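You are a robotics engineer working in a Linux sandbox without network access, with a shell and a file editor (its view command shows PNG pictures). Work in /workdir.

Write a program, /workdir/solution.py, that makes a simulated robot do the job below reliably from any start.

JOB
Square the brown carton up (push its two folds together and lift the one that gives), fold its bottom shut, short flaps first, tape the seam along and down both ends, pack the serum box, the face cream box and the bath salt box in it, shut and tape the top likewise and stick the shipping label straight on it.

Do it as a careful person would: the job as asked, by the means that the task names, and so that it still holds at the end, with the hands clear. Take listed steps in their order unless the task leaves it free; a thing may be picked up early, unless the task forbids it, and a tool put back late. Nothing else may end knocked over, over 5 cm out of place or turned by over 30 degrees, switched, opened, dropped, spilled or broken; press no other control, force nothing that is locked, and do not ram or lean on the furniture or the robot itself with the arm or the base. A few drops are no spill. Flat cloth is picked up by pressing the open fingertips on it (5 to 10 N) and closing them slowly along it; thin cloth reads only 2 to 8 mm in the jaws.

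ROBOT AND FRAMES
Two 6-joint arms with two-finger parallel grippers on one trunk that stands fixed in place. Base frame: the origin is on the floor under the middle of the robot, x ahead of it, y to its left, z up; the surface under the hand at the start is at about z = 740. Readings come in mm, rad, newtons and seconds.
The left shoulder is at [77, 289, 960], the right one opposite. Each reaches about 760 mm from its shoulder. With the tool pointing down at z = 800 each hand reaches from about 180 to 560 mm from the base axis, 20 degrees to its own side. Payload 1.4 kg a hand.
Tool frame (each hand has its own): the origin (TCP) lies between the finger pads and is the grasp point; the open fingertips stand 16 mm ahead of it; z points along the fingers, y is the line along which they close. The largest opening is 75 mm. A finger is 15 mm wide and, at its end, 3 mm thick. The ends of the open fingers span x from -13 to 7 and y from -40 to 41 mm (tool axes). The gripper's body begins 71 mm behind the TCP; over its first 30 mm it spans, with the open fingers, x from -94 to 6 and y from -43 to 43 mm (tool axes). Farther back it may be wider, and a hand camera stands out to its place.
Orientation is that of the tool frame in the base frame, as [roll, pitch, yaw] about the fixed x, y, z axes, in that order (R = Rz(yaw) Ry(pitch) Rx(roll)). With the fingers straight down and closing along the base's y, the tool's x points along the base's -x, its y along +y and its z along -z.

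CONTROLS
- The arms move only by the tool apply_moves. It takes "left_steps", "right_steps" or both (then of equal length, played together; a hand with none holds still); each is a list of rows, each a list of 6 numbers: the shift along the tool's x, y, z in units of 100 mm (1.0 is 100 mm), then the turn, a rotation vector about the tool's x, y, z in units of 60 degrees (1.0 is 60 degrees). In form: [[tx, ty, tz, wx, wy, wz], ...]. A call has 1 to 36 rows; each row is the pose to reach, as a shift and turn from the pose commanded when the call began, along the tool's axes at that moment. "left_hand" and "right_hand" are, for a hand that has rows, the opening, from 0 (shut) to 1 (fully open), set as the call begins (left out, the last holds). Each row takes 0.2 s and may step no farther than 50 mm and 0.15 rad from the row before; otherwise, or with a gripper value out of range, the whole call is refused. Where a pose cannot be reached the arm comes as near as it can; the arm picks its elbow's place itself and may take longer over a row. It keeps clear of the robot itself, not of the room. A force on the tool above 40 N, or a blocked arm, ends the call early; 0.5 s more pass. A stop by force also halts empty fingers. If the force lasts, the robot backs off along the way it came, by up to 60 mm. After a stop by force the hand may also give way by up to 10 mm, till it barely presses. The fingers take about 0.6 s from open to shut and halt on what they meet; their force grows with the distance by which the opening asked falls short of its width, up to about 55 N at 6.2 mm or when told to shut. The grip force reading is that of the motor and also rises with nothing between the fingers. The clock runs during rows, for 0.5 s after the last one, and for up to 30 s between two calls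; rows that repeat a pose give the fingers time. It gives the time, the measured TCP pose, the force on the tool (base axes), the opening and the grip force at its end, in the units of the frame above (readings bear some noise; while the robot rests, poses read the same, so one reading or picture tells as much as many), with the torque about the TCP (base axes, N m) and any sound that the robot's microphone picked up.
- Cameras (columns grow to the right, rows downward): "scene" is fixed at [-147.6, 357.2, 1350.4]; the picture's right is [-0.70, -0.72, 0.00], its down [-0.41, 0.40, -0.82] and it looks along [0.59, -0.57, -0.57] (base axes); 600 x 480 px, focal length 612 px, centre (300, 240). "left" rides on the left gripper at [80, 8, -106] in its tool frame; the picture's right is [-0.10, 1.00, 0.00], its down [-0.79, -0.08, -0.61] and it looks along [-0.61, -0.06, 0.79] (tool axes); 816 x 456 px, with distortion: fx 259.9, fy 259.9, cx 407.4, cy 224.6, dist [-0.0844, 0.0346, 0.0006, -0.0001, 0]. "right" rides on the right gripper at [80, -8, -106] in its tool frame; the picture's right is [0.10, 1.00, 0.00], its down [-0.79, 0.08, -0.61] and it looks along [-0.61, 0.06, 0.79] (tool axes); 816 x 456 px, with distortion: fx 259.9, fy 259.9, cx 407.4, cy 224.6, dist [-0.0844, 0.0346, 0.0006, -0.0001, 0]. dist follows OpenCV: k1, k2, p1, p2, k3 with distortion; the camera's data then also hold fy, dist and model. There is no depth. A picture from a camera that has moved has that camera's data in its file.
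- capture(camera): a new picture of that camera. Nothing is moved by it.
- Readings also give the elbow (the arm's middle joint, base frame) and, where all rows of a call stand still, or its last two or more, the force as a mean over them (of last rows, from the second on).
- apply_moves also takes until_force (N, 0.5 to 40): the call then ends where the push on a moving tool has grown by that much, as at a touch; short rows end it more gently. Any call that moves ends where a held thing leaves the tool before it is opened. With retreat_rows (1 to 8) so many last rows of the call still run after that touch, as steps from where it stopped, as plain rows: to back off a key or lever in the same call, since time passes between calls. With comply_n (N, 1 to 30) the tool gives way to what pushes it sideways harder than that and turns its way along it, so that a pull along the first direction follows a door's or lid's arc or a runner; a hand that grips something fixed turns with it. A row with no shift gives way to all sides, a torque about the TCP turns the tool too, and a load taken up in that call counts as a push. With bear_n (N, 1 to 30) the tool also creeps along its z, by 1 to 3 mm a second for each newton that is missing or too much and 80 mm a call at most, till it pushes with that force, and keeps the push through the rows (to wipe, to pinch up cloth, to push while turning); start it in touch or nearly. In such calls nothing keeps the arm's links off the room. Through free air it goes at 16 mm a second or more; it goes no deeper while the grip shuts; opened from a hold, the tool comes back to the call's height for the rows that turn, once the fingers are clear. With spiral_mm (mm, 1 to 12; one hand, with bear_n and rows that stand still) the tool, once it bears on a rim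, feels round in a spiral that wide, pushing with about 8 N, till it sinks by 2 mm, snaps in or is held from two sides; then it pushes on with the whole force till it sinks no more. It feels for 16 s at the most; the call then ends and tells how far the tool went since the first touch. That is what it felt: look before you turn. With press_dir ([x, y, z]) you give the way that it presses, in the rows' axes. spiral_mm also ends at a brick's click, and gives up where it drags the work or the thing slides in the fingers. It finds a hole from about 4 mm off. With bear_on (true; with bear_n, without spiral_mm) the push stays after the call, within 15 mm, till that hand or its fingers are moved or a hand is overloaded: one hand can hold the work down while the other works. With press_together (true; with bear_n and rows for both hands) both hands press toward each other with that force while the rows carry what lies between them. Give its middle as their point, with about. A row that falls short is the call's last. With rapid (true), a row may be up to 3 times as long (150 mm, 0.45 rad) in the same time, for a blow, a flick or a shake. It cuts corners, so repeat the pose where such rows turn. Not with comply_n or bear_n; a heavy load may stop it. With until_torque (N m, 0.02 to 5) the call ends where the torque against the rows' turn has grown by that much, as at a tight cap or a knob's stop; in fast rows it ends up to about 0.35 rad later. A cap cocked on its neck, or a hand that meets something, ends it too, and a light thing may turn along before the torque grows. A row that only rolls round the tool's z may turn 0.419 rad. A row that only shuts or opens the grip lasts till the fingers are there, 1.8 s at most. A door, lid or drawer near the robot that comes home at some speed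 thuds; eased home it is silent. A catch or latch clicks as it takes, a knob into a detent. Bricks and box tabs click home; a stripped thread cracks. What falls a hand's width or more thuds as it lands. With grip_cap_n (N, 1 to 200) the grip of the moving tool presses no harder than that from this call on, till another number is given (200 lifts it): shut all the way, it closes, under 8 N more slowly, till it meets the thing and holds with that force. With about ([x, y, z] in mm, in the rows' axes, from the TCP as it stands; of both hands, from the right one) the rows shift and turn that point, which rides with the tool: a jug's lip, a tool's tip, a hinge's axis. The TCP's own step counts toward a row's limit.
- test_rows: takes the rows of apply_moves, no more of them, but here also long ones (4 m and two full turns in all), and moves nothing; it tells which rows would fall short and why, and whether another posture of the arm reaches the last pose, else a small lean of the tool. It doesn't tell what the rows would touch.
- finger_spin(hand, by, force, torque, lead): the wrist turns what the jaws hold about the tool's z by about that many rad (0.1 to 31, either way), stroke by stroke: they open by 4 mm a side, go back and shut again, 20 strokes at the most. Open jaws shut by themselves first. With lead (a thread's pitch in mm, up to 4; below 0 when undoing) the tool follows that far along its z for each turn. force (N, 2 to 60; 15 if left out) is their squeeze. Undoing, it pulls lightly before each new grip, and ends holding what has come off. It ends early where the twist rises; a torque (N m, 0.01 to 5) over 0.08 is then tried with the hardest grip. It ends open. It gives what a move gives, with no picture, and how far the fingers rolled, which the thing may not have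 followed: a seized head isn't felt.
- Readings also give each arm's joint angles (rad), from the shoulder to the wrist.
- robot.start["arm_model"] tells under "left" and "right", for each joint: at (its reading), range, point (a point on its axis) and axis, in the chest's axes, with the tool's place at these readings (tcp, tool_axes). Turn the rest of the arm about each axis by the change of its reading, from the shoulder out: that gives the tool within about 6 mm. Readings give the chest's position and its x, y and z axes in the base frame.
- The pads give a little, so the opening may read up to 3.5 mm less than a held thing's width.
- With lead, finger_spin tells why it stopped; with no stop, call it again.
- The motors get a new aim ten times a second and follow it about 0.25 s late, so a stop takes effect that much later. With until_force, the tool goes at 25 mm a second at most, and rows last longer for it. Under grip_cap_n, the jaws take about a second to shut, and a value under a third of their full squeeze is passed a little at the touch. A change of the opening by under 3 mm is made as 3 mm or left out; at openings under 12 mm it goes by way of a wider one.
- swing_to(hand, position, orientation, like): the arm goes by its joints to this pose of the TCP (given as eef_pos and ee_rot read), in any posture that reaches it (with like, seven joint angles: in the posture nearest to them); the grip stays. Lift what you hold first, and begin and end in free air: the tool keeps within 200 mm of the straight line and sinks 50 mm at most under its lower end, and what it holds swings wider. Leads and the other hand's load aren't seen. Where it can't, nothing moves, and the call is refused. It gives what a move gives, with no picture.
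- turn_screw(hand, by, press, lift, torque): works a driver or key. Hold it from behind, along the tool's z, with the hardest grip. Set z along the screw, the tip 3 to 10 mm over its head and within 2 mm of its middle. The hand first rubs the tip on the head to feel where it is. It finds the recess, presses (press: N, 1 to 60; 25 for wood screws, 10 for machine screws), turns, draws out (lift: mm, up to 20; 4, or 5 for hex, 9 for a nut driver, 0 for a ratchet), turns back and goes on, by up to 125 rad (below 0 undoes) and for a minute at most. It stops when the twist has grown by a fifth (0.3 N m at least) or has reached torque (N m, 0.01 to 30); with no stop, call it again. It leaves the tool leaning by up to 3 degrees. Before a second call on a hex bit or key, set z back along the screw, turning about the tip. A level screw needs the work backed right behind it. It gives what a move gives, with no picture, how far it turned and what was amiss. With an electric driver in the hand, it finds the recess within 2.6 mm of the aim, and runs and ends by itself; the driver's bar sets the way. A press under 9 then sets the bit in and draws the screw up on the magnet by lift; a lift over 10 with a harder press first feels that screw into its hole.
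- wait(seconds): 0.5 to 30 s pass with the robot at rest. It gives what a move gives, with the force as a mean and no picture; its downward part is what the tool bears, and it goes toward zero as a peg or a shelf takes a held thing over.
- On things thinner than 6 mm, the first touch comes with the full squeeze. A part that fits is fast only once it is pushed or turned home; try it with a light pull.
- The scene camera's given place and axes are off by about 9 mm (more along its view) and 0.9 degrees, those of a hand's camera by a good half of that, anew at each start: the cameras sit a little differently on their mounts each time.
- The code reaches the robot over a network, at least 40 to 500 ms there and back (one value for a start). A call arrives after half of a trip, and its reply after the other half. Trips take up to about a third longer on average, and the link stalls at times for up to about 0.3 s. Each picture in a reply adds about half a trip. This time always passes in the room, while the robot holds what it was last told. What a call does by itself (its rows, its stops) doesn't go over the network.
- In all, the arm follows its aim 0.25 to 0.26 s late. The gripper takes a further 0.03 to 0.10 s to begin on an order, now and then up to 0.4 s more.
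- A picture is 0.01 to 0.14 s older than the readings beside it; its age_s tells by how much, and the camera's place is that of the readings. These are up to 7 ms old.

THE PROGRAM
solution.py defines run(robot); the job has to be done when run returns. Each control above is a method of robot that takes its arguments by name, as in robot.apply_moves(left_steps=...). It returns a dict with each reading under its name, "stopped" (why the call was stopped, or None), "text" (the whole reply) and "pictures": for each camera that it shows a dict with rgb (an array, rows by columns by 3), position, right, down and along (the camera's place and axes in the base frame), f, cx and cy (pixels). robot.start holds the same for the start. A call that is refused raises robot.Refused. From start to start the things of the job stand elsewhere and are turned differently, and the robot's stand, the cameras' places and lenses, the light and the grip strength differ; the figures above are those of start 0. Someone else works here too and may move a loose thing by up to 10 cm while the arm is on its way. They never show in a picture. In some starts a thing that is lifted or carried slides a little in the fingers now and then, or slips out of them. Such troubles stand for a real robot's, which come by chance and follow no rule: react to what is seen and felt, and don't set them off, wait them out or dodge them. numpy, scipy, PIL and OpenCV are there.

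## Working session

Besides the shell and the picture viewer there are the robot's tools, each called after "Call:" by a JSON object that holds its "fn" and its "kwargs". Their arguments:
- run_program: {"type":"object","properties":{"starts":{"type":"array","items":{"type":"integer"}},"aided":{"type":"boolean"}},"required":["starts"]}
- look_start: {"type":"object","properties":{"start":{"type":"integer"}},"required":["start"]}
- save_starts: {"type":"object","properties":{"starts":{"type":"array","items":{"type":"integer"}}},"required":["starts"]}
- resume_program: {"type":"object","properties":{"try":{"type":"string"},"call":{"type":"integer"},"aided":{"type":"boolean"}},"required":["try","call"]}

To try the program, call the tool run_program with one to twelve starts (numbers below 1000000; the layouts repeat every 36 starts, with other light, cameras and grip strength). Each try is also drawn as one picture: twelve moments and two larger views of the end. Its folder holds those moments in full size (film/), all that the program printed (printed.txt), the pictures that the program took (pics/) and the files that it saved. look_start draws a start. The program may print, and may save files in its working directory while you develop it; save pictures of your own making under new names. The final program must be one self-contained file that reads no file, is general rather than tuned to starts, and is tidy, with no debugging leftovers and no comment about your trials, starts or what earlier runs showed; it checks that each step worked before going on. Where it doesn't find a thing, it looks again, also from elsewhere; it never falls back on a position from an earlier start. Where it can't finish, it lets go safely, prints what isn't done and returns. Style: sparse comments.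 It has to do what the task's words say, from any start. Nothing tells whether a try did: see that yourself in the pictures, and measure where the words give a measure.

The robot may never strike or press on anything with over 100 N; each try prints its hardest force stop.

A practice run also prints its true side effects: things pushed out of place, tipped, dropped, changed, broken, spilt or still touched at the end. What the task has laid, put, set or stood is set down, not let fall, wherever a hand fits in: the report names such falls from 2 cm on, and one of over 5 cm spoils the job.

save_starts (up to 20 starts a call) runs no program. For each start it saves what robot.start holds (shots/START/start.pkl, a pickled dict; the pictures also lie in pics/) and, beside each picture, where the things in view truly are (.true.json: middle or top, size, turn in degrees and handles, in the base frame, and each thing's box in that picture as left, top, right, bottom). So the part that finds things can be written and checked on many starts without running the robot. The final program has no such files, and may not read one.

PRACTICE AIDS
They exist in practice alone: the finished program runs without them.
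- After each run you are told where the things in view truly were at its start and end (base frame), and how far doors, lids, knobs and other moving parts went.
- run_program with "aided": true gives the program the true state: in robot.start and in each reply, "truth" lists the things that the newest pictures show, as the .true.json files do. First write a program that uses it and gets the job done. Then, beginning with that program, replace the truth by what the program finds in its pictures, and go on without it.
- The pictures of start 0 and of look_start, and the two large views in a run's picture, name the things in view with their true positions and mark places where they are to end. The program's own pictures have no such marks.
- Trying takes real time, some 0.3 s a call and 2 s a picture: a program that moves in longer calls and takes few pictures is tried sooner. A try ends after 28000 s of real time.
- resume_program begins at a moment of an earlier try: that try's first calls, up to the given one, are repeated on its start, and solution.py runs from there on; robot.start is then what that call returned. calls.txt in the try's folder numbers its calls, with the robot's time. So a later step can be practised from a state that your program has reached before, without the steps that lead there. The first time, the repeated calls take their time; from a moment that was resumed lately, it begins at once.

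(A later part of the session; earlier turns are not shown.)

View /workdir/w/a.png

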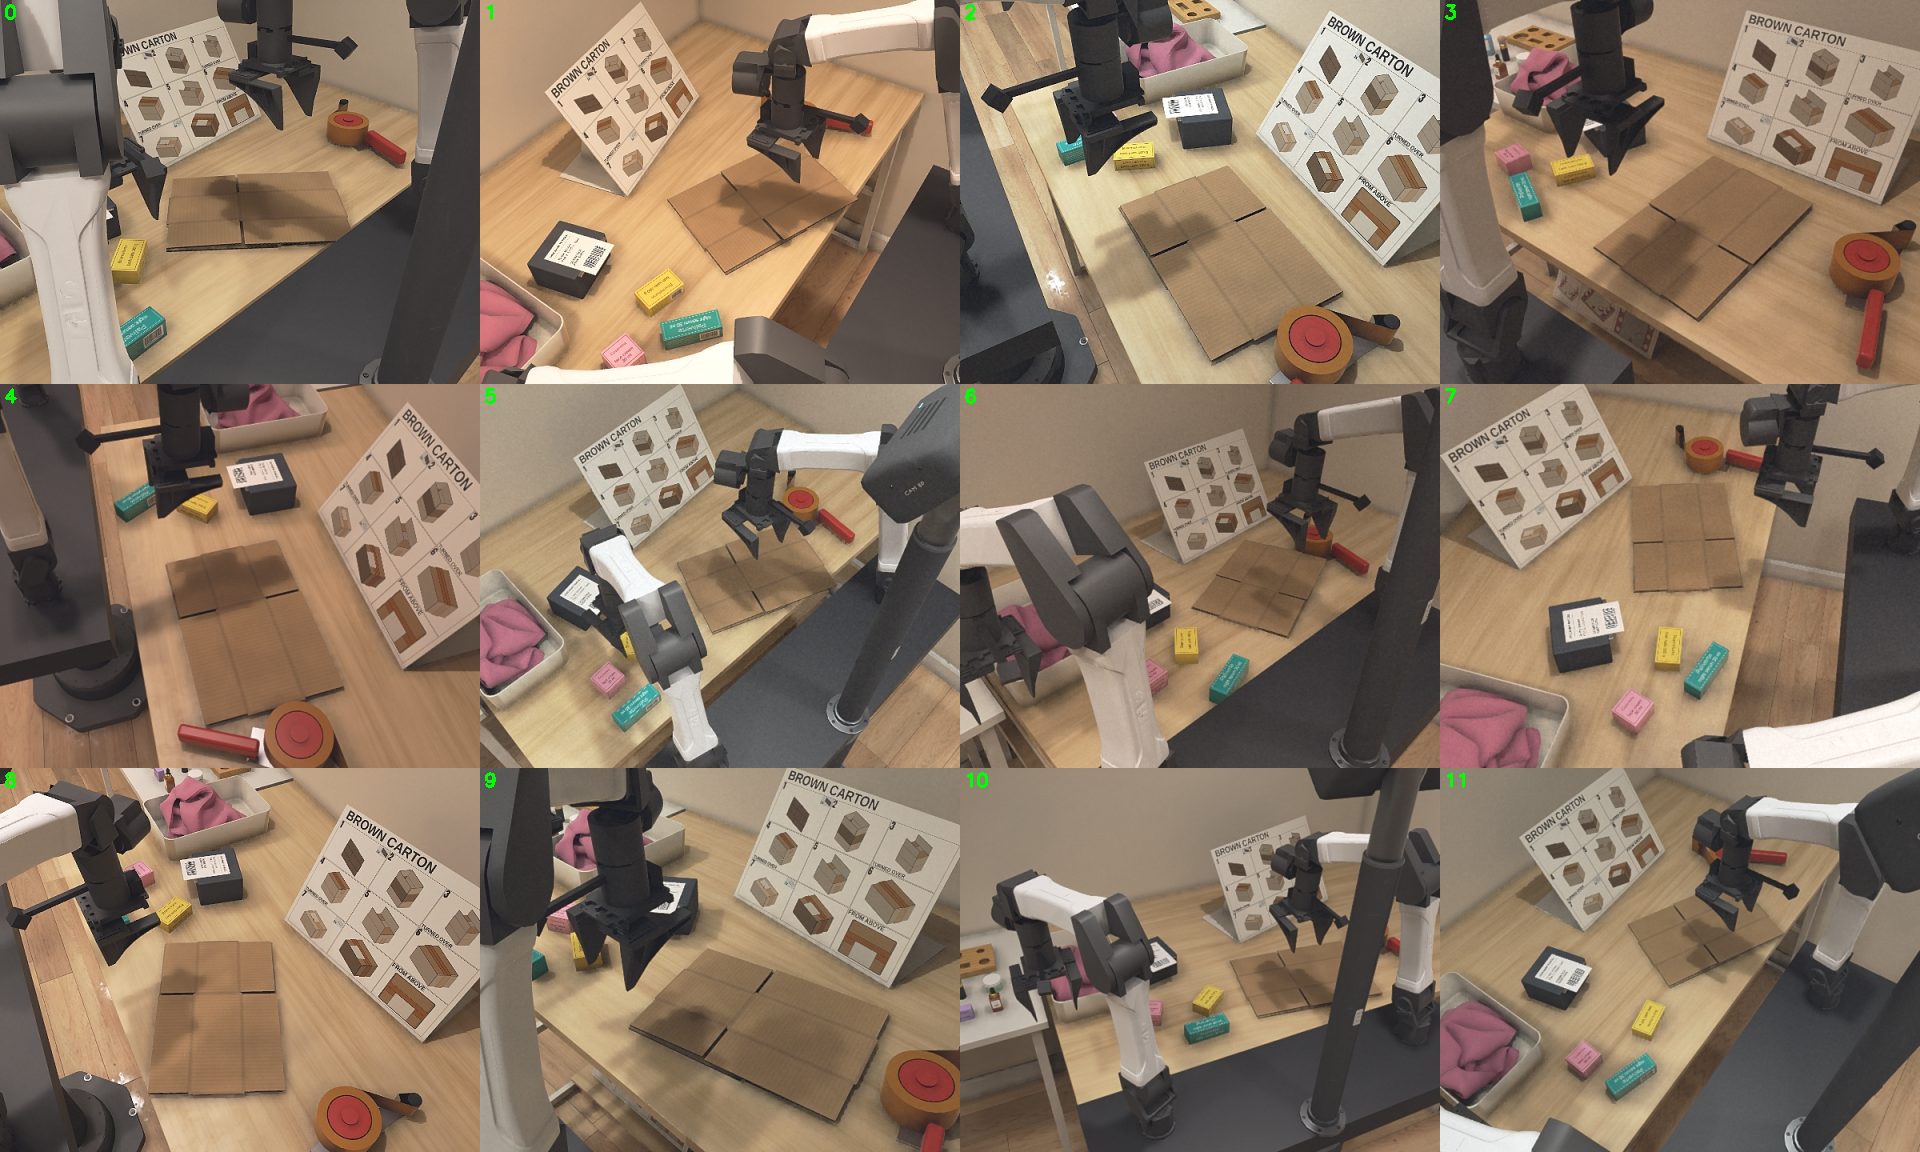

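View /workdir/w/b.png

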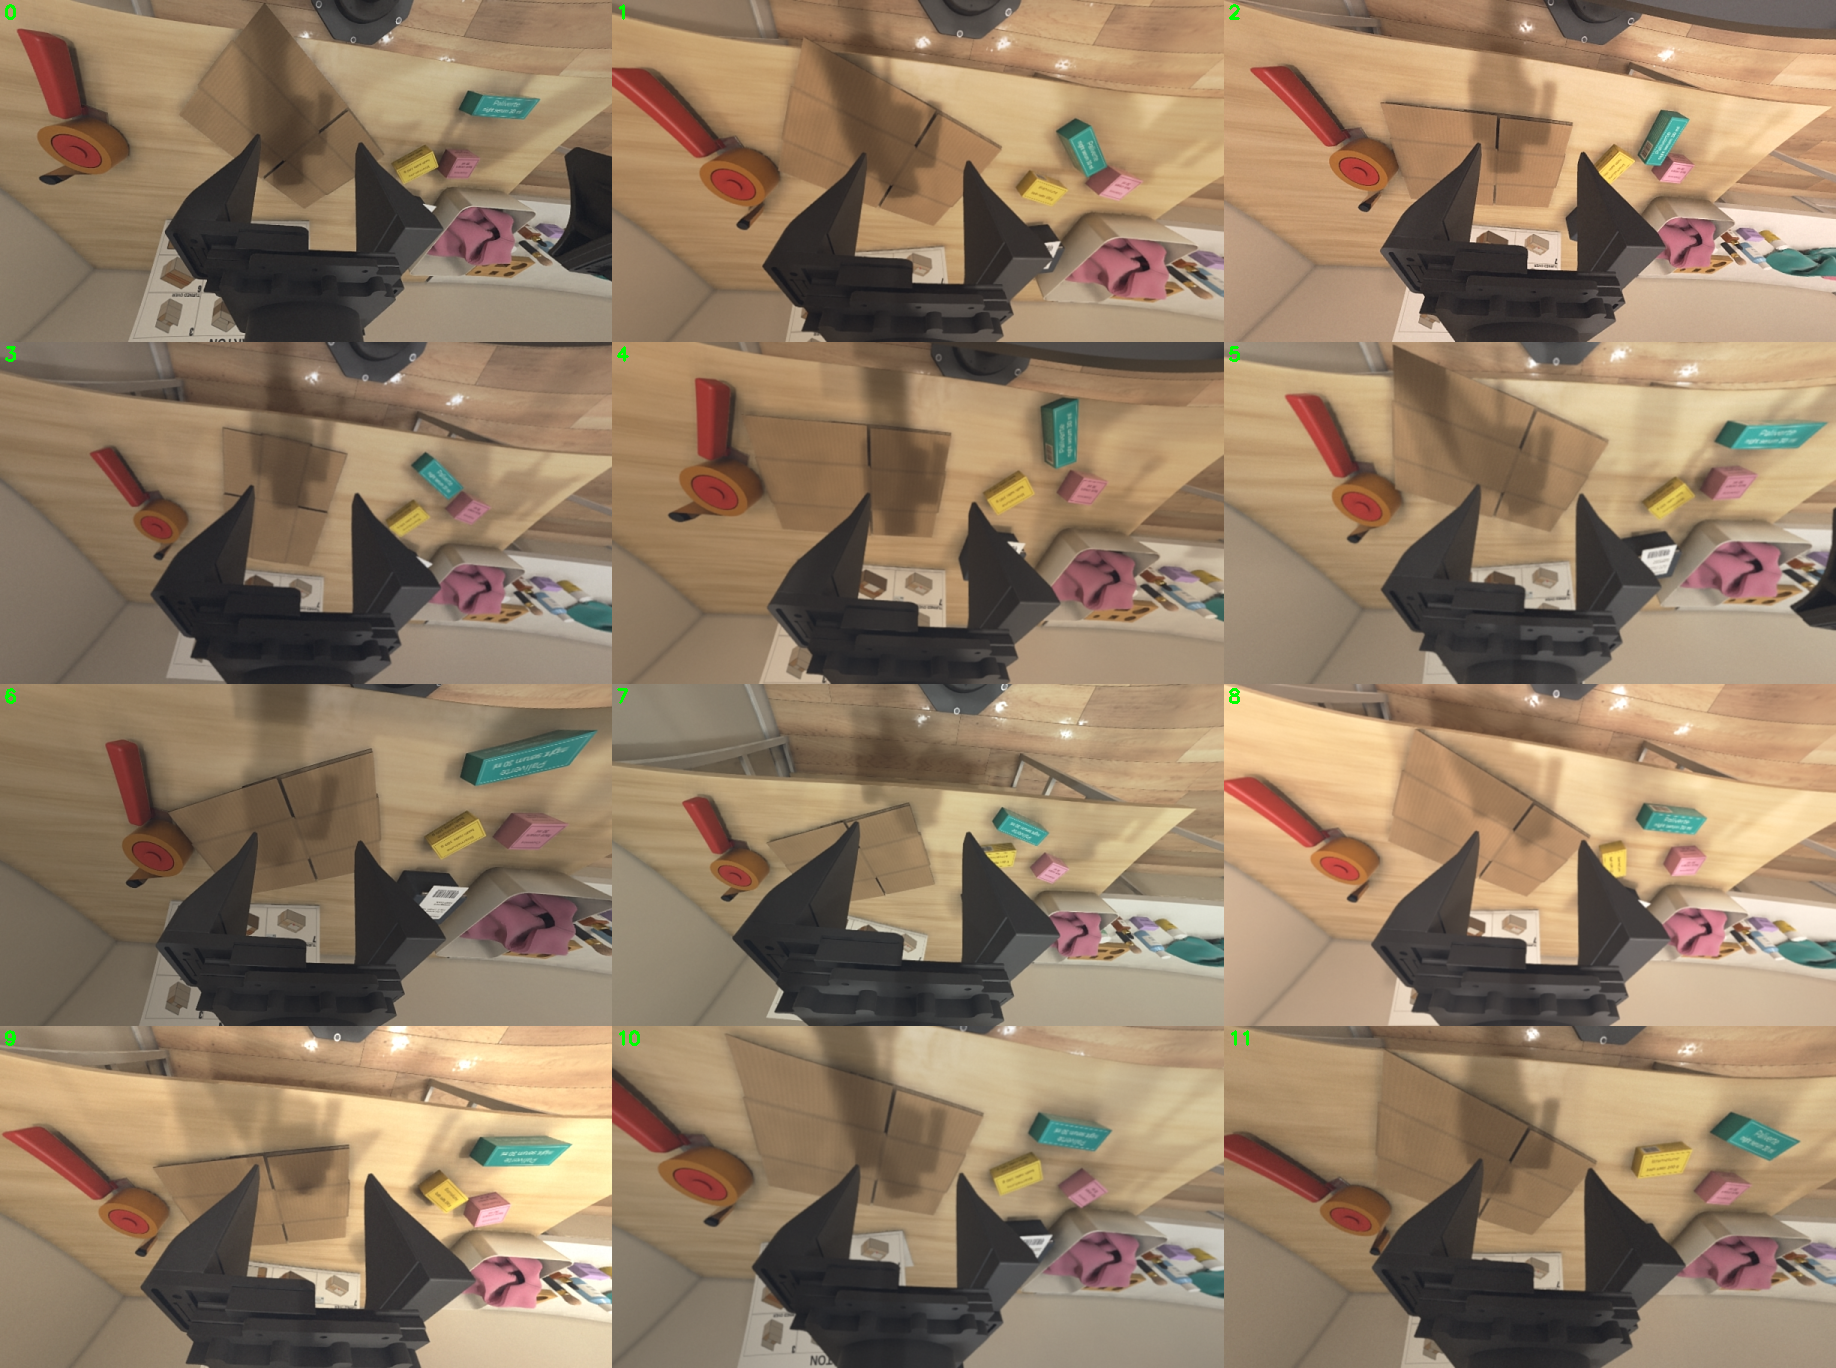

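View /workdir/w/c.png

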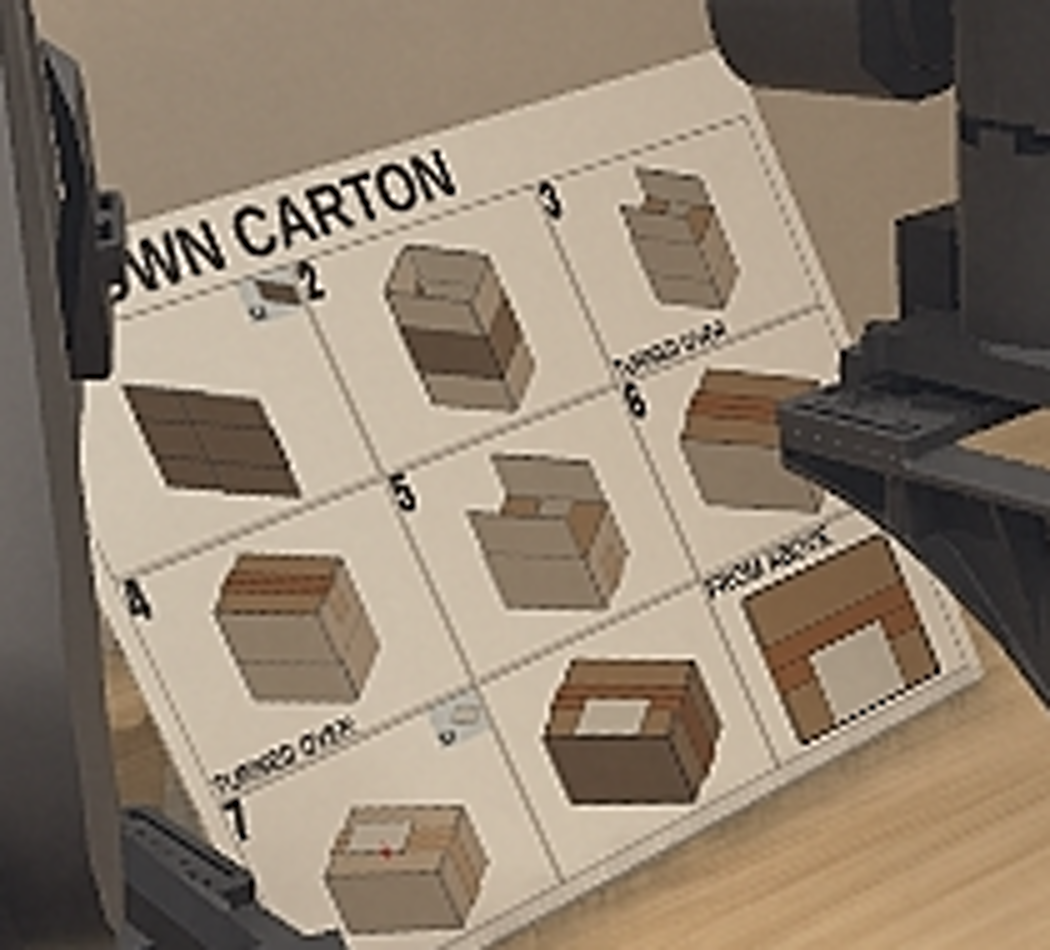

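```bash
cd /workdir; cat > w/tab.py <<'E'
import json,pickle,numpy as np
names=set()
for s in range(36):
    T={}
    for c in ['scene','left','right']:
        for t in json.load(open(f'shots/{s}/pics/000_{c}.true.json'))['things']:
            T[t['name']]=t
    names|=set(T)
    d=pickle.load(open(f'shots/{s}/start.pkl','rb'))
    def f(n):
        t=T.get(n)
        if not t: return '-'
        return f"{[int(x) for x in t.get('centre',t.get('top'))]} {[int(x) for x in t.get('size',[])]} {t.get('yaw')}"
    print(s,'|',f('brown carton inside'),'|',f('serum box'),'|',f('face cream box'),'|',f('bath salt box'),'|',f('shipping label'))
    print('    cam',d['pictures']['scene']['position'],d['pictures']['scene']['f'],'chest',d['chest position'],'L',d['left_eef_pos'],'R',d['right_eef_pos'],d['pictures']['left']['f'])
print(names)
E
python3 w/tab.py; python3 -c "import mujoco; print(mujoco.__version__)"; ls $(python3 -c "import numpy,os;print(os.path.dirname(os.path.dirname(numpy.__file__)))")
```

```text
0 | [438, -170, 818] [208, 138] -131.0 | [303, 140, 759] [110, 38, 38] 93.0 | [441, 138, 760] [56, 56, 41] -84.0 | [458, 38, 756] [85, 50, 32] -47.0 | [581, 53, 815] [76, 114, 0] -98.0
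    cam [-147.6  357.2 1350.4] 612.3 chest [0.1, -0.1, 960.1] L [317.5, 100.4, 957.6] R [319.1, -232.1, 1003.5] 259.9
1 | [454, -146, 818] [208, 138] -113.0 | [397, 130, 759] [110, 38, 38] 49.0 | [464, 243, 760] [56, 56, 41] -100.0 | [500, 99, 756] [85, 50, 32] 76.0 | [662, 141, 815] [76, 114, 0] -75.0
    cam [  60.4  478.2 1632. ] 643.5 chest [0.0, 0.0, 959.8] L [267.3, 455.4, 954.8] R [349.1, -183.3, 957.1] 259.9
2 | [429, -282, 818] [208, 138] -90.0 | [347, 15, 759] [110, 38, 38] -178.0 | [414, 85, 760] [56, 56, 41] -91.0 | [430, -63, 756] [85, 50, 32] -22.0 | [582, -28, 815] [76, 114, 0] -109.0
    cam [ 167.6 -824.8 1439.8] 606.6 chest [0.0, 0.0, 960.0] L [303.6, 387.4, 954.9] R [278.7, -278.1, 993.3] 259.9
3 | [444, -352, 818] [208, 138] -5.0 | [369, 27, 759] [110, 38, 38] 62.0 | [437, 141, 760] [56, 56, 41] -103.0 | [490, 12, 756] [85, 50, 32] -32.0 | [622, 46, 815] [76, 114, 0] -113.0
    cam [ -83.5 -685.8 1426.1] 633.9 chest [-0.1, 0.0, 960.1] L [306.2, 388.5, 956.5] R [298.6, -256.7, 1020.3] 259.9
4 | [362, -317, 818] [208, 138] -90.0 | [255, -20, 759] [110, 38, 38] -150.0 | [351, 81, 760] [56, 56, 41] -93.0 | [383, -69, 756] [85, 50, 32] -45.0 | [523, -61, 815] [76, 114, 0] -92.0
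    cam [ 254.4 -840.6 1516.5] 580.2 chest [0.1, -0.1, 959.9] L [313.4, 358.3, 955.5] R [286.7, -270.3, 998.9] 259.9
5 | [373, -107, 818] [208, 138] -110.0 | [307, 283, 759] [110, 38, 38] 91.0 | [404, 290, 760] [56, 56, 41] -84.0 | [451, 185, 756] [85, 50, 32] -36.0 | [602, 195, 815] [76, 114, 0] -75.0
    cam [-160.1  491.  1882. ] 659.4 chest [0.0, -0.3, 960.0] L [330.1, 220.2, 958.0] R [306.5, -129.1, 988.9] 259.9
6 | [378, -305, 818] [208, 138] -68.0 | [251, -30, 759] [110, 38, 38] -71.0 | [363, 91, 760] [56, 56, 41] -85.0 | [391, -33, 756] [85, 50, 32] -39.0 | [528, -23, 815] [76, 114, 0] -90.0
    cam [-205.5  476.9 1472.4] 598.7 chest [-0.2, 0.0, 959.9] L [310.0, 371.7, 954.3] R [297.4, -325.7, 956.1] 259.9
7 | [489, -260, 818] [208, 138] -71.0 | [405, 57, 759] [110, 38, 38] -108.0 | [517, 180, 760] [56, 56, 41] -109.0 | [492, 28, 756] [85, 50, 32] 101.0 | [646, 42, 815] [76, 114, 0] -61.0
    cam [ 330.7  560.9 1649. ] 630.4 chest [-0.0, 0.1, 960.0] L [292.8, 417.7, 954.2] R [283.9, -175.0, 1020.6] 259.9
8 | [479, -79, 818] [208, 138] -115.0 | [376, 185, 759] [110, 38, 38] 93.0 | [472, 286, 760] [56, 56, 41] -77.0 | [501, 121, 756] [85, 50, 32] 26.0 | [617, 182, 815] [76, 114, 0] -105.0
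    cam [ 306.5 -632.  1554.5] 560.8 chest [0.0, -0.0, 959.9] L [251.5, 478.7, 1015.1] R [316.7, -103.3, 982.8] 259.9
9 | [475, -135, 818] [208, 138] -79.0 | [347, 237, 759] [110, 38, 38] -84.0 | [484, 285, 760] [56, 56, 41] -66.0 | [449, 166, 756] [85, 50, 32] 58.0 | [617, 127, 815] [76, 114, 0] -56.0
    cam [  26.3 -564.  1376.7] 659.4 chest [0.1, 0.1, 960.0] L [305.6, 132.0, 1003.8] R [309.9, -123.9, 956.6] 259.9
10 | [408, -191, 818] [208, 138] -98.0 | [345, 73, 759] [110, 38, 38] -90.0 | [453, 184, 760] [56, 56, 41] -115.0 | [443, 27, 756] [85, 50, 32] -52.0 | [611, 118, 815] [76, 114, 0] -79.0
    cam [-510.   460.2 1723. ] 659.4 chest [-0.0, 0.1, 960.0] L [283.4, 431.6, 1008.9] R [339.7, -194.4, 956.8] 259.9
11 | [427, -321, 818] [208, 138] -116.0 | [324, 59, 759] [110, 38, 38] 73.0 | [434, 89, 760] [56, 56, 41] -93.0 | [380, -77, 756] [85, 50, 32] 102.0 | [607, -38, 815] [76, 114, 0] -77.0
    cam [  23.4  306.8 1674.7] 557.1 chest [-0.1, 0.1, 960.0] L [309.0, 375.2, 980.3] R [293.7, -326.1, 956.1] 259.9
12 | [506, -161, 818] [208, 138] -116.0 | [423, 122, 759] [110, 38, 38] -105.0 | [492, 244, 760] [56, 56, 41] -87.0 | [557, 131, 756] [85, 50, 32] 22.0 | [677, 83, 815] [76, 114, 0] -78.0
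    cam [ 317.9 -667.5 1635. ] 577.3 chest [0.1, 0.2, 960.1] L [272.0, 449.7, 993.0] R [249.5, -108.6, 1017.2] 259.9
13 | [402, -183, 818] [208, 138] -98.0 | [320, 27, 759] [110, 38, 38] 180.0 | [386, 127, 760] [56, 56, 41] -80.0 | [440, 18, 756] [85, 50, 32] 40.0 | [571, 38, 815] [76, 114, 0] -70.0
    cam [  49.7 -721.4 1409.6] 588.8 chest [0.0, -0.2, 960.1] L [289.5, 422.1, 954.3] R [344.5, -191.6, 956.8] 259.9
14 | [489, -308, 818] [208, 138] -84.0 | [350, -42, 759] [110, 38, 38] -73.0 | [473, 95, 760] [56, 56, 41] -79.0 | [448, -61, 756] [85, 50, 32] 97.0 | [628, -13, 815] [76, 114, 0] -111.0
    cam [-122.7  431.9 1427.5] 572.8 chest [-0.0, -0.0, 959.9] L [304.9, 388.0, 952.7] R [373.6, -281.6, 957.0] 259.9
15 | [534, -249, 818] [208, 138] -117.0 | [420, 46, 759] [110, 38, 38] 167.0 | [557, 139, 760] [56, 56, 41] -95.0 | [538, -18, 756] [85, 50, 32] -118.0 | [670, -7, 815] [76, 114, 0] -94.0
    cam [ 490.9 -815.3 1600.5] 582.9 chest [-0.0, -0.1, 959.9] L [293.1, 412.7, 954.3] R [333.1, -210.3, 956.6] 259.9
16 | [526, -199, 818] [208, 138] -106.0 | [422, 135, 759] [110, 38, 38] 107.0 | [530, 133, 760] [56, 56, 41] -96.0 | [482, 1, 756] [85, 50, 32] -113.0 | [681, 45, 815] [76, 114, 0] -99.0
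    cam [ 112.7  353.3 1700.7] 572.7 chest [0.0, -0.1, 960.1] L [282.3, 431.3, 996.1] R [324.9, -222.7, 956.4] 259.9
17 | [419, -260, 818] [208, 138] -59.0 | [391, 189, 759] [110, 38, 38] 104.0 | [471, 187, 760] [56, 56, 41] -85.0 | [507, 77, 756] [85, 50, 32] 80.0 | [635, 59, 815] [76, 114, 0] -66.0
    cam [  54.6  472.7 1650.8] 451.3 chest [0.1, -0.0, 959.8] L [289.6, 425.9, 1002.2] R [314.1, -237.3, 956.3] 259.9
18 | [451, -90, 818] [208, 138] -69.0 | [344, 216, 759] [110, 38, 38] -114.0 | [461, 242, 760] [56, 56, 41] -82.0 | [464, 124, 756] [85, 50, 32] 49.0 | [641, 137, 815] [76, 114, 0] -73.0
    cam [ 453.8  562.4 1494.7] 512.2 chest [-0.1, 0.1, 960.0] L [286.7, 170.6, 1000.6] R [321.5, -81.2, 957.5] 259.9
19 | [342, -159, 818] [208, 138] -75.0 | [257, 189, 759] [110, 38, 38] 96.0 | [382, 232, 760] [56, 56, 41] -85.0 | [360, 64, 756] [85, 50, 32] 33.0 | [539, 130, 815] [76, 114, 0] -88.0
    cam [  54.8 -646.5 1540.9] 659.4 chest [0.0, -0.0, 960.0] L [270.1, 451.8, 1008.7] R [302.8, -140.9, 978.8] 259.9
20 | [420, -211, 818] [208, 138] -109.0 | [363, 21, 759] [110, 38, 38] 68.0 | [456, 87, 760] [56, 56, 41] -86.0 | [475, -19, 756] [85, 50, 32] -138.0 | [623, -16, 815] [76, 114, 0] -88.0
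    cam [ -92.6 -678.6 1463.9] 475.5 chest [0.1, 0.1, 960.0] L [294.4, 409.0, 956.0] R [312.4, -240.2, 1010.3] 259.9
21 | [484, -196, 818] [208, 138] -85.0 | [367, 139, 759] [110, 38, 38] -28.0 | [512, 186, 760] [56, 56, 41] -84.0 | [497, 49, 756] [85, 50, 32] -63.0 | [633, 83, 815] [76, 114, 0] -77.0
    cam [ 350.9 -667.2 1575.7] 619.9 chest [-0.0, -0.0, 959.9] L [279.4, 437.8, 978.3] R [353.1, -174.6, 957.1] 259.9
22 | [433, -168, 818] [208, 138] -54.0 | [394, 191, 759] [110, 38, 38] -93.0 | [477, 242, 760] [56, 56, 41] -99.0 | [469, 122, 756] [85, 50, 32] -96.0 | [635, 152, 815] [76, 114, 0] -85.0
    cam [ 394.3  740.6 1509.8] 659.4 chest [0.1, 0.1, 960.1] L [266.2, 457.4, 1010.8] R [296.5, -153.2, 1005.4] 259.9
23 | [298, -278, 818] [208, 138] -57.0 | [238, 44, 759] [110, 38, 38] -89.0 | [399, 90, 760] [56, 56, 41] -87.0 | [406, -37, 756] [85, 50, 32] 45.0 | [530, -1, 815] [76, 114, 0] -69.0
    cam [ 130.7  491.4 1645. ] 464.3 chest [0.0, 0.2, 960.1] L [308.4, 377.3, 955.6] R [359.0, -292.3, 956.9] 259.9
24 | [340, -160, 818] [208, 138] -90.0 | [263, 178, 759] [110, 38, 38] -81.0 | [370, 185, 760] [56, 56, 41] -90.0 | [361, 86, 756] [85, 50, 32] -147.0 | [499, 110, 815] [76, 114, 0] -90.0
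    cam [ 160.5 -546.  1619.4] 659.4 chest [0.0, 0.0, 960.1] L [304.6, 139.5, 956.7] R [302.3, -140.4, 957.3] 259.9
25 | [371, -276, 818] [208, 138] -73.0 | [268, 76, 759] [110, 38, 38] -173.0 | [393, 80, 760] [56, 56, 41] -90.0 | [369, -71, 756] [85, 50, 32] -120.0 | [535, -25, 815] [76, 114, 0] -77.0
    cam [ -51.7  377.3 1599.7] 624.2 chest [0.1, -0.1, 959.8] L [304.7, 382.2, 953.9] R [303.7, -326.2, 988.7] 259.9
26 | [454, -225, 818] [208, 138] -115.0 | [356, 18, 759] [110, 38, 38] -82.0 | [460, 133, 760] [56, 56, 41] -89.0 | [448, -8, 756] [85, 50, 32] -114.0 | [639, -12, 815] [76, 114, 0] -82.0
    cam [-564.7  769.8 2048.2] 659.4 chest [-0.0, -0.1, 960.0] L [294.9, 409.7, 955.1] R [323.5, -225.5, 1008.2] 259.9
27 | [424, -106, 818] [208, 138] -90.0 | [328, 179, 759] [110, 38, 38] -54.0 | [437, 242, 760] [56, 56, 41] -108.0 | [455, 95, 756] [85, 50, 32] 104.0 | [554, 171, 815] [76, 114, 0] -85.0
    cam [ 329.2 -713.3 1481.3] 566.7 chest [-0.0, 0.1, 960.1] L [350.6, 184.2, 957.2] R [254.8, -100.1, 1021.9] 259.9
28 | [345, -60, 818] [208, 138] -105.0 | [269, 183, 759] [110, 38, 38] 70.0 | [407, 244, 760] [56, 56, 41] -90.0 | [397, 119, 756] [85, 50, 32] -161.0 | [523, 165, 815] [76, 114, 0] -94.0
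    cam [ 162.3 -606.9 1635.2] 648.6 chest [-0.0, -0.0, 960.1] L [300.8, 148.0, 995.0] R [262.2, -81.3, 995.1] 259.9
29 | [381, -225, 818] [208, 138] -103.0 | [252, 80, 759] [110, 38, 38] -102.0 | [345, 141, 760] [56, 56, 41] -85.0 | [397, 18, 756] [85, 50, 32] -70.0 | [500, 3, 815] [76, 114, 0] -75.0
    cam [ 339.1  565.8 1619.3] 659.4 chest [-0.2, -0.0, 959.9] L [297.8, 408.1, 992.6] R [313.2, -284.2, 956.5] 259.9
30 | [350, -5, 818] [208, 138] -91.0 | [321, 291, 759] [110, 38, 38] 89.0 | [415, 295, 760] [56, 56, 41] -89.0 | [412, 183, 756] [85, 50, 32] 152.0 | [576, 180, 815] [76, 114, 0] -110.0
    cam [ 311.6 -596.7 1646.9] 571.2 chest [-0.1, -0.0, 960.0] L [291.0, 262.5, 956.3] R [265.8, -57.0, 957.2] 259.9
31 | [440, -210, 818] [208, 138] -90.0 | [363, 26, 759] [110, 38, 38] -145.0 | [470, 135, 760] [56, 56, 41] -90.0 | [494, -34, 756] [85, 50, 32] 78.0 | [599, 60, 815] [76, 114, 0] -90.0
    cam [ 112.1  547.1 1583.5] 467.5 chest [-0.0, 0.1, 960.0] L [290.6, 418.4, 953.6] R [322.3, -226.9, 956.8] 259.9
32 | [510, -87, 818] [208, 138] -108.0 | [446, 137, 759] [110, 38, 38] -79.0 | [520, 235, 760] [56, 56, 41] -90.0 | [552, 143, 756] [85, 50, 32] -25.0 | [649, 160, 815] [76, 114, 0] -90.0
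    cam [ 262.8 -597.5 1510.5] 576.2 chest [0.0, 0.1, 960.1] L [345.9, 191.8, 956.8] R [320.5, -97.2, 957.6] 259.9
33 | [464, -224, 818] [208, 138] -91.0 | [397, 84, 759] [110, 38, 38] -86.0 | [478, 129, 760] [56, 56, 41] -97.0 | [499, -6, 756] [85, 50, 32] -122.0 | [676, 68, 815] [76, 114, 0] -94.0
    cam [ 250.8  676.5 1979.3] 659.4 chest [-0.0, 0.0, 960.1] L [289.9, 422.0, 984.1] R [280.1, -181.5, 1016.6] 259.9
34 | [434, -265, 818] [208, 138] -77.0 | [320, 11, 759] [110, 38, 38] -139.0 | [454, 130, 760] [56, 56, 41] -91.0 | [443, -23, 756] [85, 50, 32] -94.0 | [560, 19, 815] [76, 114, 0] -107.0
    cam [ -12.3  296.2 1681. ] 612.8 chest [0.1, -0.0, 960.1] L [299.7, 401.0, 952.6] R [316.4, -235.6, 956.9] 259.9
35 | [399, -230, 818] [208, 138] -82.0 | [348, 77, 759] [110, 38, 38] -55.0 | [470, 135, 760] [56, 56, 41] -90.0 | [495, -33, 756] [85, 50, 32] -95.0 | [599, 60, 815] [76, 114, 0] -90.0
    cam [ 127.8 -781.2 1416.8] 542.9 chest [-0.0, 0.1, 959.9] L [292.4, 414.7, 953.9] R [341.9, -250.0, 980.9] 259.9
{'brown carton right top flap', 'brown carton left bottom flap', 'brown carton front bottom flap', 'brown carton right wall', 'brown carton back wall', 'brown carton inside', 'brown carton back top flap', 'brown carton left wall', 'serum box', 'brown carton right bottom flap', 'brown carton back bottom flap', 'pink pyjama shorts', 'red tape gun', 'label feeder', 'bath salt box', 'shipping label', 'brown carton', 'brown carton left top flap', 'face oil bottle', 'face cream box', 'wrapped face soap', 'brown carton front top flap'}
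3.10.0
OpenGL
PIL
__pycache__
absl
absl_py-2.2.2.dist-info
etils
etils-1.12.0.dist-info
fsspec
fsspec-2024.12.0.dist-info
glfw
glfw-2.10.0.dist-info
importlib_resources
importlib_resources-6.4.4.dist-info
mujoco
mujoco-3.10.0.dist-info
mujoco.libs
numpy
numpy-2.3.5.dist-info
numpy.libs
pillow-12.3.0.dist-info
pillow.libs
pyopengl-3.1.10.dist-info
scipy
scipy-1.16.1.dist-info
scipy.libs
typing_extensions-4.15.0.dist-info
typing_extensions.py
zipp
zipp-3.21.0.dist-info
```

Call:
{"fn": "look_start", "kwargs": {"start": 3}}

```text
t: 0.0
left_eef_pos: [306.2, 388.5, 956.5]
left_ee_rot: [3.128, -0.002, -3.138]
left_contact_force: [-1.0, 0.2, 0.0]
left_wrist_torque: [0.0, -0.01, 0.01]
left_opening: 74.9
left_gripper_force: 0.0
left_joint angles: [-0.29, 0.122, 0.0, 1.789, 1.229, 1.585, -0.284]
left_elbow: [109.8, 315.1, 1221.8]
right_eef_pos: [298.6, -256.7, 1020.3]
right_ee_rot: [3.133, 0.003, 3.141]
right_contact_force: [-0.9, -0.3, 0.3]
right_wrist_torque: [-0.02, 0.0, 0.0]
right_opening: 74.9
right_gripper_force: 0.1
right_joint angles: [0.147, 0.058, 0.0, 1.606, 1.473, 1.562, 0.147]
right_elbow: [94.9, -294.7, 1224.2]
chest position: [-0.1, 0.0, 960.1]
chest axes: [[1.0, 0.0, 0.0], [0.0, 1.0, 0.0], [0.0, 0.0, 1.0]]
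pictures: runs/003_start3/pics/000_scene.png, runs/003_start3/pics/000_right.png, runs/003_start3/pics/000_left.png
```

```bash
cd /workdir; cat > w/tab2.py <<'E'
import json,pickle,numpy as np
for s in range(36):
    T={}
    for c in ['scene','left','right']:
        for t in json.load(open(f'shots/{s}/pics/000_{c}.true.json'))['things']:
            T[t['name']]=t
    print(s,{k:v for k,v in T.get('red tape gun',{}).items() if k not in('name','box')})
    if s in (2,4,24,31):
        for k in sorted(T):
            if 'carton' in k or 'feeder' in k: print('    ',{a:b for a,b in T[k].items() if a!='box'})
E
python3 w/tab2.py
```

```text
0 {}
1 {'centre': [493.0, -529.0, 769.0], 'size': [307.0, 125.0, 58.0], 'yaw': 16.0, 'tilt': 0, 'foot_top_z': [740.0, 798.0], 'handles': [[408.0, -571.0, 769.0]]}
2 {}
     {'name': 'brown carton', 'centre': [474.0, -281.0, 742.0], 'size': [220.0, 101.0, 4.0], 'yaw': -90.0, 'tilt': 0, 'foot_top_z': [740.0, 743.0]}
     {'name': 'brown carton back bottom flap', 'centre': [386.0, -432.0, 751.0], 'handles': [[356.0, -468.0, 751.0]], 'moves': 'turns', 'axis': [0.01, -1.0, 0.0], 'pivot': [424.0, -432.0, 751.0], 'now': 0.0, 'shut_open': [90.0, 0.0]}
     {'name': 'brown carton back wall', 'centre': [475.0, -431.0, 751.0], 'moves': 'turns', 'axis': [-1.0, -0.01, 0.0], 'pivot': [475.0, -541.0, 749.0], 'now': 178.0, 'shut_open': [90.0, 0.0]}
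     {'name': 'brown carton front bottom flap', 'centre': [385.0, -282.0, 742.0], 'handles': [[355.0, -246.0, 742.0]], 'moves': 'turns', 'axis': [-0.01, 1.0, 0.0], 'pivot': [423.0, -282.0, 742.0], 'now': 0.0, 'shut_open': [90.0, 0.0]}
     {'name': 'brown carton front top flap', 'centre': [563.0, -281.0, 742.0], 'handles': [[592.0, -281.0, 742.0]], 'moves': 'turns', 'axis': [0.01, -1.0, 0.0], 'pivot': [524.0, -281.0, 742.0], 'now': 0.0, 'shut_open': [90.0, 0.0]}
     {'name': 'brown carton inside', 'top': [429.0, -282.0, 818.0], 'size': [208.0, 138.0], 'yaw': -90.0}
     {'name': 'brown carton left bottom flap', 'centre': [389.0, -247.0, 748.0], 'handles': [[359.0, -271.0, 749.0]], 'moves': 'turns', 'axis': [0.01, -1.0, 0.03], 'pivot': [427.0, -247.0, 748.0], 'now': 0.0, 'shut_open': [90.0, 0.0]}
     {'name': 'brown carton left top flap', 'centre': [559.0, -246.0, 748.0], 'handles': [[588.0, -246.0, 748.0]], 'moves': 'turns', 'axis': [-0.01, 1.0, -0.03], 'pivot': [520.0, -246.0, 748.0], 'now': 0.0, 'shut_open': [90.0, 0.0]}
     {'name': 'brown carton left wall', 'centre': [474.0, -246.0, 748.0], 'moves': 'turns', 'axis': [-1.0, -0.01, 0.0], 'pivot': [474.0, -321.0, 749.0], 'now': 2.0, 'shut_open': [90.0, 0.0]}
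     {'name': 'brown carton right bottom flap', 'centre': [390.0, -467.0, 744.0], 'handles': [[360.0, -443.0, 744.0]], 'moves': 'turns', 'axis': [-0.01, 1.0, -0.03], 'pivot': [428.0, -467.0, 744.0], 'now': -0.0, 'shut_open': [90.0, 0.0]}
     {'name': 'brown carton right wall', 'centre': [475.0, -467.0, 744.0], 'moves': 'turns', 'axis': [-1.0, -0.01, 0.0], 'pivot': [474.0, -391.0, 743.0], 'now': 2.0, 'shut_open': [90.0, 0.0]}
3 {}
4 {}
     {'name': 'brown carton', 'centre': [407.0, -317.0, 742.0], 'size': [220.0, 101.0, 4.0], 'yaw': -90.0, 'tilt': 0, 'foot_top_z': [740.0, 743.0]}
     {'name': 'brown carton back bottom flap', 'centre': [319.0, -467.0, 751.0], 'handles': [[289.0, -503.0, 751.0]], 'moves': 'turns', 'axis': [0.0, -1.0, 0.0], 'pivot': [357.0, -467.0, 751.0], 'now': 0.0, 'shut_open': [90.0, 0.0]}
     {'name': 'brown carton back wall', 'centre': [407.0, -467.0, 751.0], 'moves': 'turns', 'axis': [-1.0, 0.0, 0.0], 'pivot': [408.0, -577.0, 749.0], 'now': 178.0, 'shut_open': [90.0, 0.0]}
     {'name': 'brown carton front bottom flap', 'centre': [318.0, -317.0, 742.0], 'handles': [[288.0, -282.0, 742.0]], 'moves': 'turns', 'axis': [0.0, 1.0, 0.0], 'pivot': [356.0, -317.0, 742.0], 'now': 0.0, 'shut_open': [90.0, 0.0]}
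     {'name': 'brown carton front top flap', 'centre': [496.0, -317.0, 742.0], 'handles': [[525.0, -317.0, 742.0]], 'moves': 'turns', 'axis': [0.0, -1.0, 0.0], 'pivot': [458.0, -317.0, 742.0], 'now': 0.0, 'shut_open': [90.0, 0.0]}
     {'name': 'brown carton inside', 'top': [362.0, -317.0, 818.0], 'size': [208.0, 138.0], 'yaw': -90.0}
     {'name': 'brown carton left bottom flap', 'centre': [322.0, -282.0, 748.0], 'handles': [[292.0, -306.0, 749.0]], 'moves': 'turns', 'axis': [0.0, -1.0, 0.03], 'pivot': [360.0, -282.0, 748.0], 'now': 0.0, 'shut_open': [90.0, 0.0]}
     {'name': 'brown carton left top flap', 'centre': [492.0, -282.0, 748.0], 'handles': [[521.0, -282.0, 748.0]], 'moves': 'turns', 'axis': [0.0, 1.0, -0.03], 'pivot': [454.0, -282.0, 748.0], 'now': 0.0, 'shut_open': [90.0, 0.0]}
     {'name': 'brown carton left wall', 'centre': [407.0, -282.0, 748.0], 'moves': 'turns', 'axis': [-1.0, 0.0, 0.0], 'pivot': [407.0, -357.0, 749.0], 'now': 2.0, 'shut_open': [90.0, 0.0]}
     {'name': 'brown carton right bottom flap', 'centre': [323.0, -502.0, 744.0], 'handles': [[293.0, -479.0, 744.0]], 'moves': 'turns', 'axis': [0.0, 1.0, -0.03], 'pivot': [361.0, -502.0, 744.0], 'now': -0.0, 'shut_open': [90.0, 0.0]}
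     {'name': 'brown carton right wall', 'centre': [408.0, -502.0, 744.0], 'moves': 'turns', 'axis': [-1.0, 0.0, 0.0], 'pivot': [407.0, -427.0, 743.0], 'now': 2.0, 'shut_open': [90.0, 0.0]}
5 {'centre': [426.0, -466.0, 769.0], 'size': [307.0, 125.0, 58.0], 'yaw': -7.0, 'tilt': 0, 'foot_top_z': [740.0, 798.0], 'handles': [[331.0, -473.0, 769.0]]}
6 {'centre': [435.0, -605.0, 769.0], 'size': [307.0, 125.0, 58.0], 'yaw': -14.0, 'tilt': 0, 'foot_top_z': [740.0, 798.0], 'handles': [[340.0, -600.0, 769.0]]}
7 {}
8 {}
9 {}
10 {'centre': [482.0, -570.0, 769.0], 'size': [307.0, 125.0, 58.0], 'yaw': 8.0, 'tilt': 0, 'foot_top_z': [740.0, 798.0], 'handles': [[392.0, -600.0, 769.0]]}
11 {}
12 {}
13 {}
14 {'centre': [496.0, -655.0, 769.0], 'size': [307.0, 125.0, 58.0], 'yaw': 19.0, 'tilt': 0, 'foot_top_z': [740.0, 798.0], 'handles': [[414.0, -703.0, 769.0]]}
15 {}
16 {}
17 {}
18 {}
19 {'centre': [435.0, -466.0, 769.0], 'size': [307.0, 125.0, 58.0], 'yaw': 4.0, 'tilt': 0, 'foot_top_z': [740.0, 798.0], 'handles': [[343.0, -490.0, 769.0]]}
20 {}
21 {}
22 {}
23 {}
24 {}
     {'name': 'brown carton', 'centre': [385.0, -160.0, 742.0], 'size': [220.0, 101.0, 4.0], 'yaw': -90.0, 'tilt': 0, 'foot_top_z': [740.0, 743.0]}
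     {'name': 'brown carton back bottom flap', 'centre': [296.0, -310.0, 751.0], 'handles': [[266.0, -346.0, 751.0]], 'moves': 'turns', 'axis': [0.0, -1.0, 0.0], 'pivot': [334.0, -310.0, 751.0], 'now': 0.0, 'shut_open': [90.0, 0.0]}
     {'name': 'brown carton back wall', 'centre': [385.0, -310.0, 751.0], 'moves': 'turns', 'axis': [-1.0, 0.0, 0.0], 'pivot': [385.0, -420.0, 749.0], 'now': 178.0, 'shut_open': [90.0, 0.0]}
     {'name': 'brown carton front bottom flap', 'centre': [296.0, -160.0, 742.0], 'handles': [[266.0, -124.0, 742.0]], 'moves': 'turns', 'axis': [0.0, 1.0, 0.0], 'pivot': [334.0, -160.0, 742.0], 'now': 0.0, 'shut_open': [90.0, 0.0]}
     {'name': 'brown carton front top flap', 'centre': [474.0, -160.0, 742.0], 'handles': [[504.0, -160.0, 742.0]], 'moves': 'turns', 'axis': [0.0, -1.0, 0.0], 'pivot': [436.0, -160.0, 742.0], 'now': 0.0, 'shut_open': [90.0, 0.0]}
     {'name': 'brown carton inside', 'top': [340.0, -160.0, 818.0], 'size': [208.0, 138.0], 'yaw': -90.0}
     {'name': 'brown carton left bottom flap', 'centre': [300.0, -125.0, 748.0], 'handles': [[270.0, -149.0, 749.0]], 'moves': 'turns', 'axis': [0.0, -1.0, 0.03], 'pivot': [338.0, -125.0, 748.0], 'now': 0.0, 'shut_open': [90.0, 0.0]}
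     {'name': 'brown carton left top flap', 'centre': [470.0, -125.0, 748.0], 'handles': [[500.0, -125.0, 748.0]], 'moves': 'turns', 'axis': [0.0, 1.0, -0.03], 'pivot': [432.0, -125.0, 748.0], 'now': 0.0, 'shut_open': [90.0, 0.0]}
     {'name': 'brown carton left wall', 'centre': [385.0, -125.0, 748.0], 'moves': 'turns', 'axis': [-1.0, 0.0, 0.0], 'pivot': [385.0, -200.0, 749.0], 'now': 2.0, 'shut_open': [90.0, 0.0]}
     {'name': 'brown carton right bottom flap', 'centre': [300.0, -345.0, 744.0], 'handles': [[270.0, -321.0, 744.0]], 'moves': 'turns', 'axis': [0.0, 1.0, -0.03], 'pivot': [338.0, -345.0, 744.0], 'now': -0.0, 'shut_open': [90.0, 0.0]}
     {'name': 'brown carton right wall', 'centre': [385.0, -345.0, 744.0], 'moves': 'turns', 'axis': [-1.0, 0.0, 0.0], 'pivot': [385.0, -270.0, 743.0], 'now': 2.0, 'shut_open': [90.0, 0.0]}
     {'name': 'label feeder', 'centre': [525.0, 110.0, 777.0], 'size': [120.0, 118.0, 75.0], 'yaw': -90.0, 'tilt': 0, 'foot_top_z': [740.0, 815.0]}
25 {}
26 {}
27 {}
28 {}
29 {'centre': [375.0, -595.0, 769.0], 'size': [307.0, 125.0, 58.0], 'yaw': 2.0, 'tilt': 0, 'foot_top_z': [740.0, 798.0], 'handles': [[282.0, -616.0, 769.0]]}
30 {}
31 {}
     {'name': 'brown carton', 'centre': [485.0, -210.0, 742.0], 'size': [220.0, 101.0, 4.0], 'yaw': -90.0, 'tilt': 0, 'foot_top_z': [740.0, 743.0]}
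     {'name': 'brown carton back bottom flap', 'centre': [396.0, -360.0, 751.0], 'handles': [[366.0, -396.0, 751.0]], 'moves': 'turns', 'axis': [0.0, -1.0, 0.0], 'pivot': [434.0, -360.0, 751.0], 'now': 0.0, 'shut_open': [90.0, 0.0]}
     {'name': 'brown carton back top flap', 'centre': [574.0, -360.0, 751.0], 'handles': [[604.0, -360.0, 751.0]], 'moves': 'turns', 'axis': [0.0, 1.0, 0.0], 'pivot': [536.0, -360.0, 751.0], 'now': 0.0, 'shut_open': [90.0, 0.0]}
     {'name': 'brown carton back wall', 'centre': [485.0, -360.0, 751.0], 'moves': 'turns', 'axis': [-1.0, 0.0, 0.0], 'pivot': [485.0, -470.0, 749.0], 'now': 178.0, 'shut_open': [90.0, 0.0]}
     {'name': 'brown carton front bottom flap', 'centre': [396.0, -210.0, 742.0], 'handles': [[366.0, -174.0, 742.0]], 'moves': 'turns', 'axis': [0.0, 1.0, 0.0], 'pivot': [434.0, -210.0, 742.0], 'now': 0.0, 'shut_open': [90.0, 0.0]}
     {'name': 'brown carton front top flap', 'centre': [574.0, -210.0, 742.0], 'handles': [[604.0, -210.0, 742.0]], 'moves': 'turns', 'axis': [0.0, -1.0, 0.0], 'pivot': [536.0, -210.0, 742.0], 'now': 0.0, 'shut_open': [90.0, 0.0]}
     {'name': 'brown carton inside', 'top': [440.0, -210.0, 818.0], 'size': [208.0, 138.0], 'yaw': -90.0}
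     {'name': 'brown carton left bottom flap', 'centre': [400.0, -175.0, 748.0], 'handles': [[370.0, -199.0, 749.0]], 'moves': 'turns', 'axis': [0.0, -1.0, 0.03], 'pivot': [438.0, -175.0, 748.0], 'now': 0.0, 'shut_open': [90.0, 0.0]}
     {'name': 'brown carton left top flap', 'centre': [570.0, -175.0, 748.0], 'handles': [[600.0, -175.0, 748.0]], 'moves': 'turns', 'axis': [0.0, 1.0, -0.03], 'pivot': [532.0, -175.0, 748.0], 'now': 0.0, 'shut_open': [90.0, 0.0]}
     {'name': 'brown carton left wall', 'centre': [485.0, -175.0, 748.0], 'moves': 'turns', 'axis': [-1.0, 0.0, 0.0], 'pivot': [485.0, -250.0, 749.0], 'now': 2.0, 'shut_open': [90.0, 0.0]}
32 {}
33 {}
34 {}
35 {}
```

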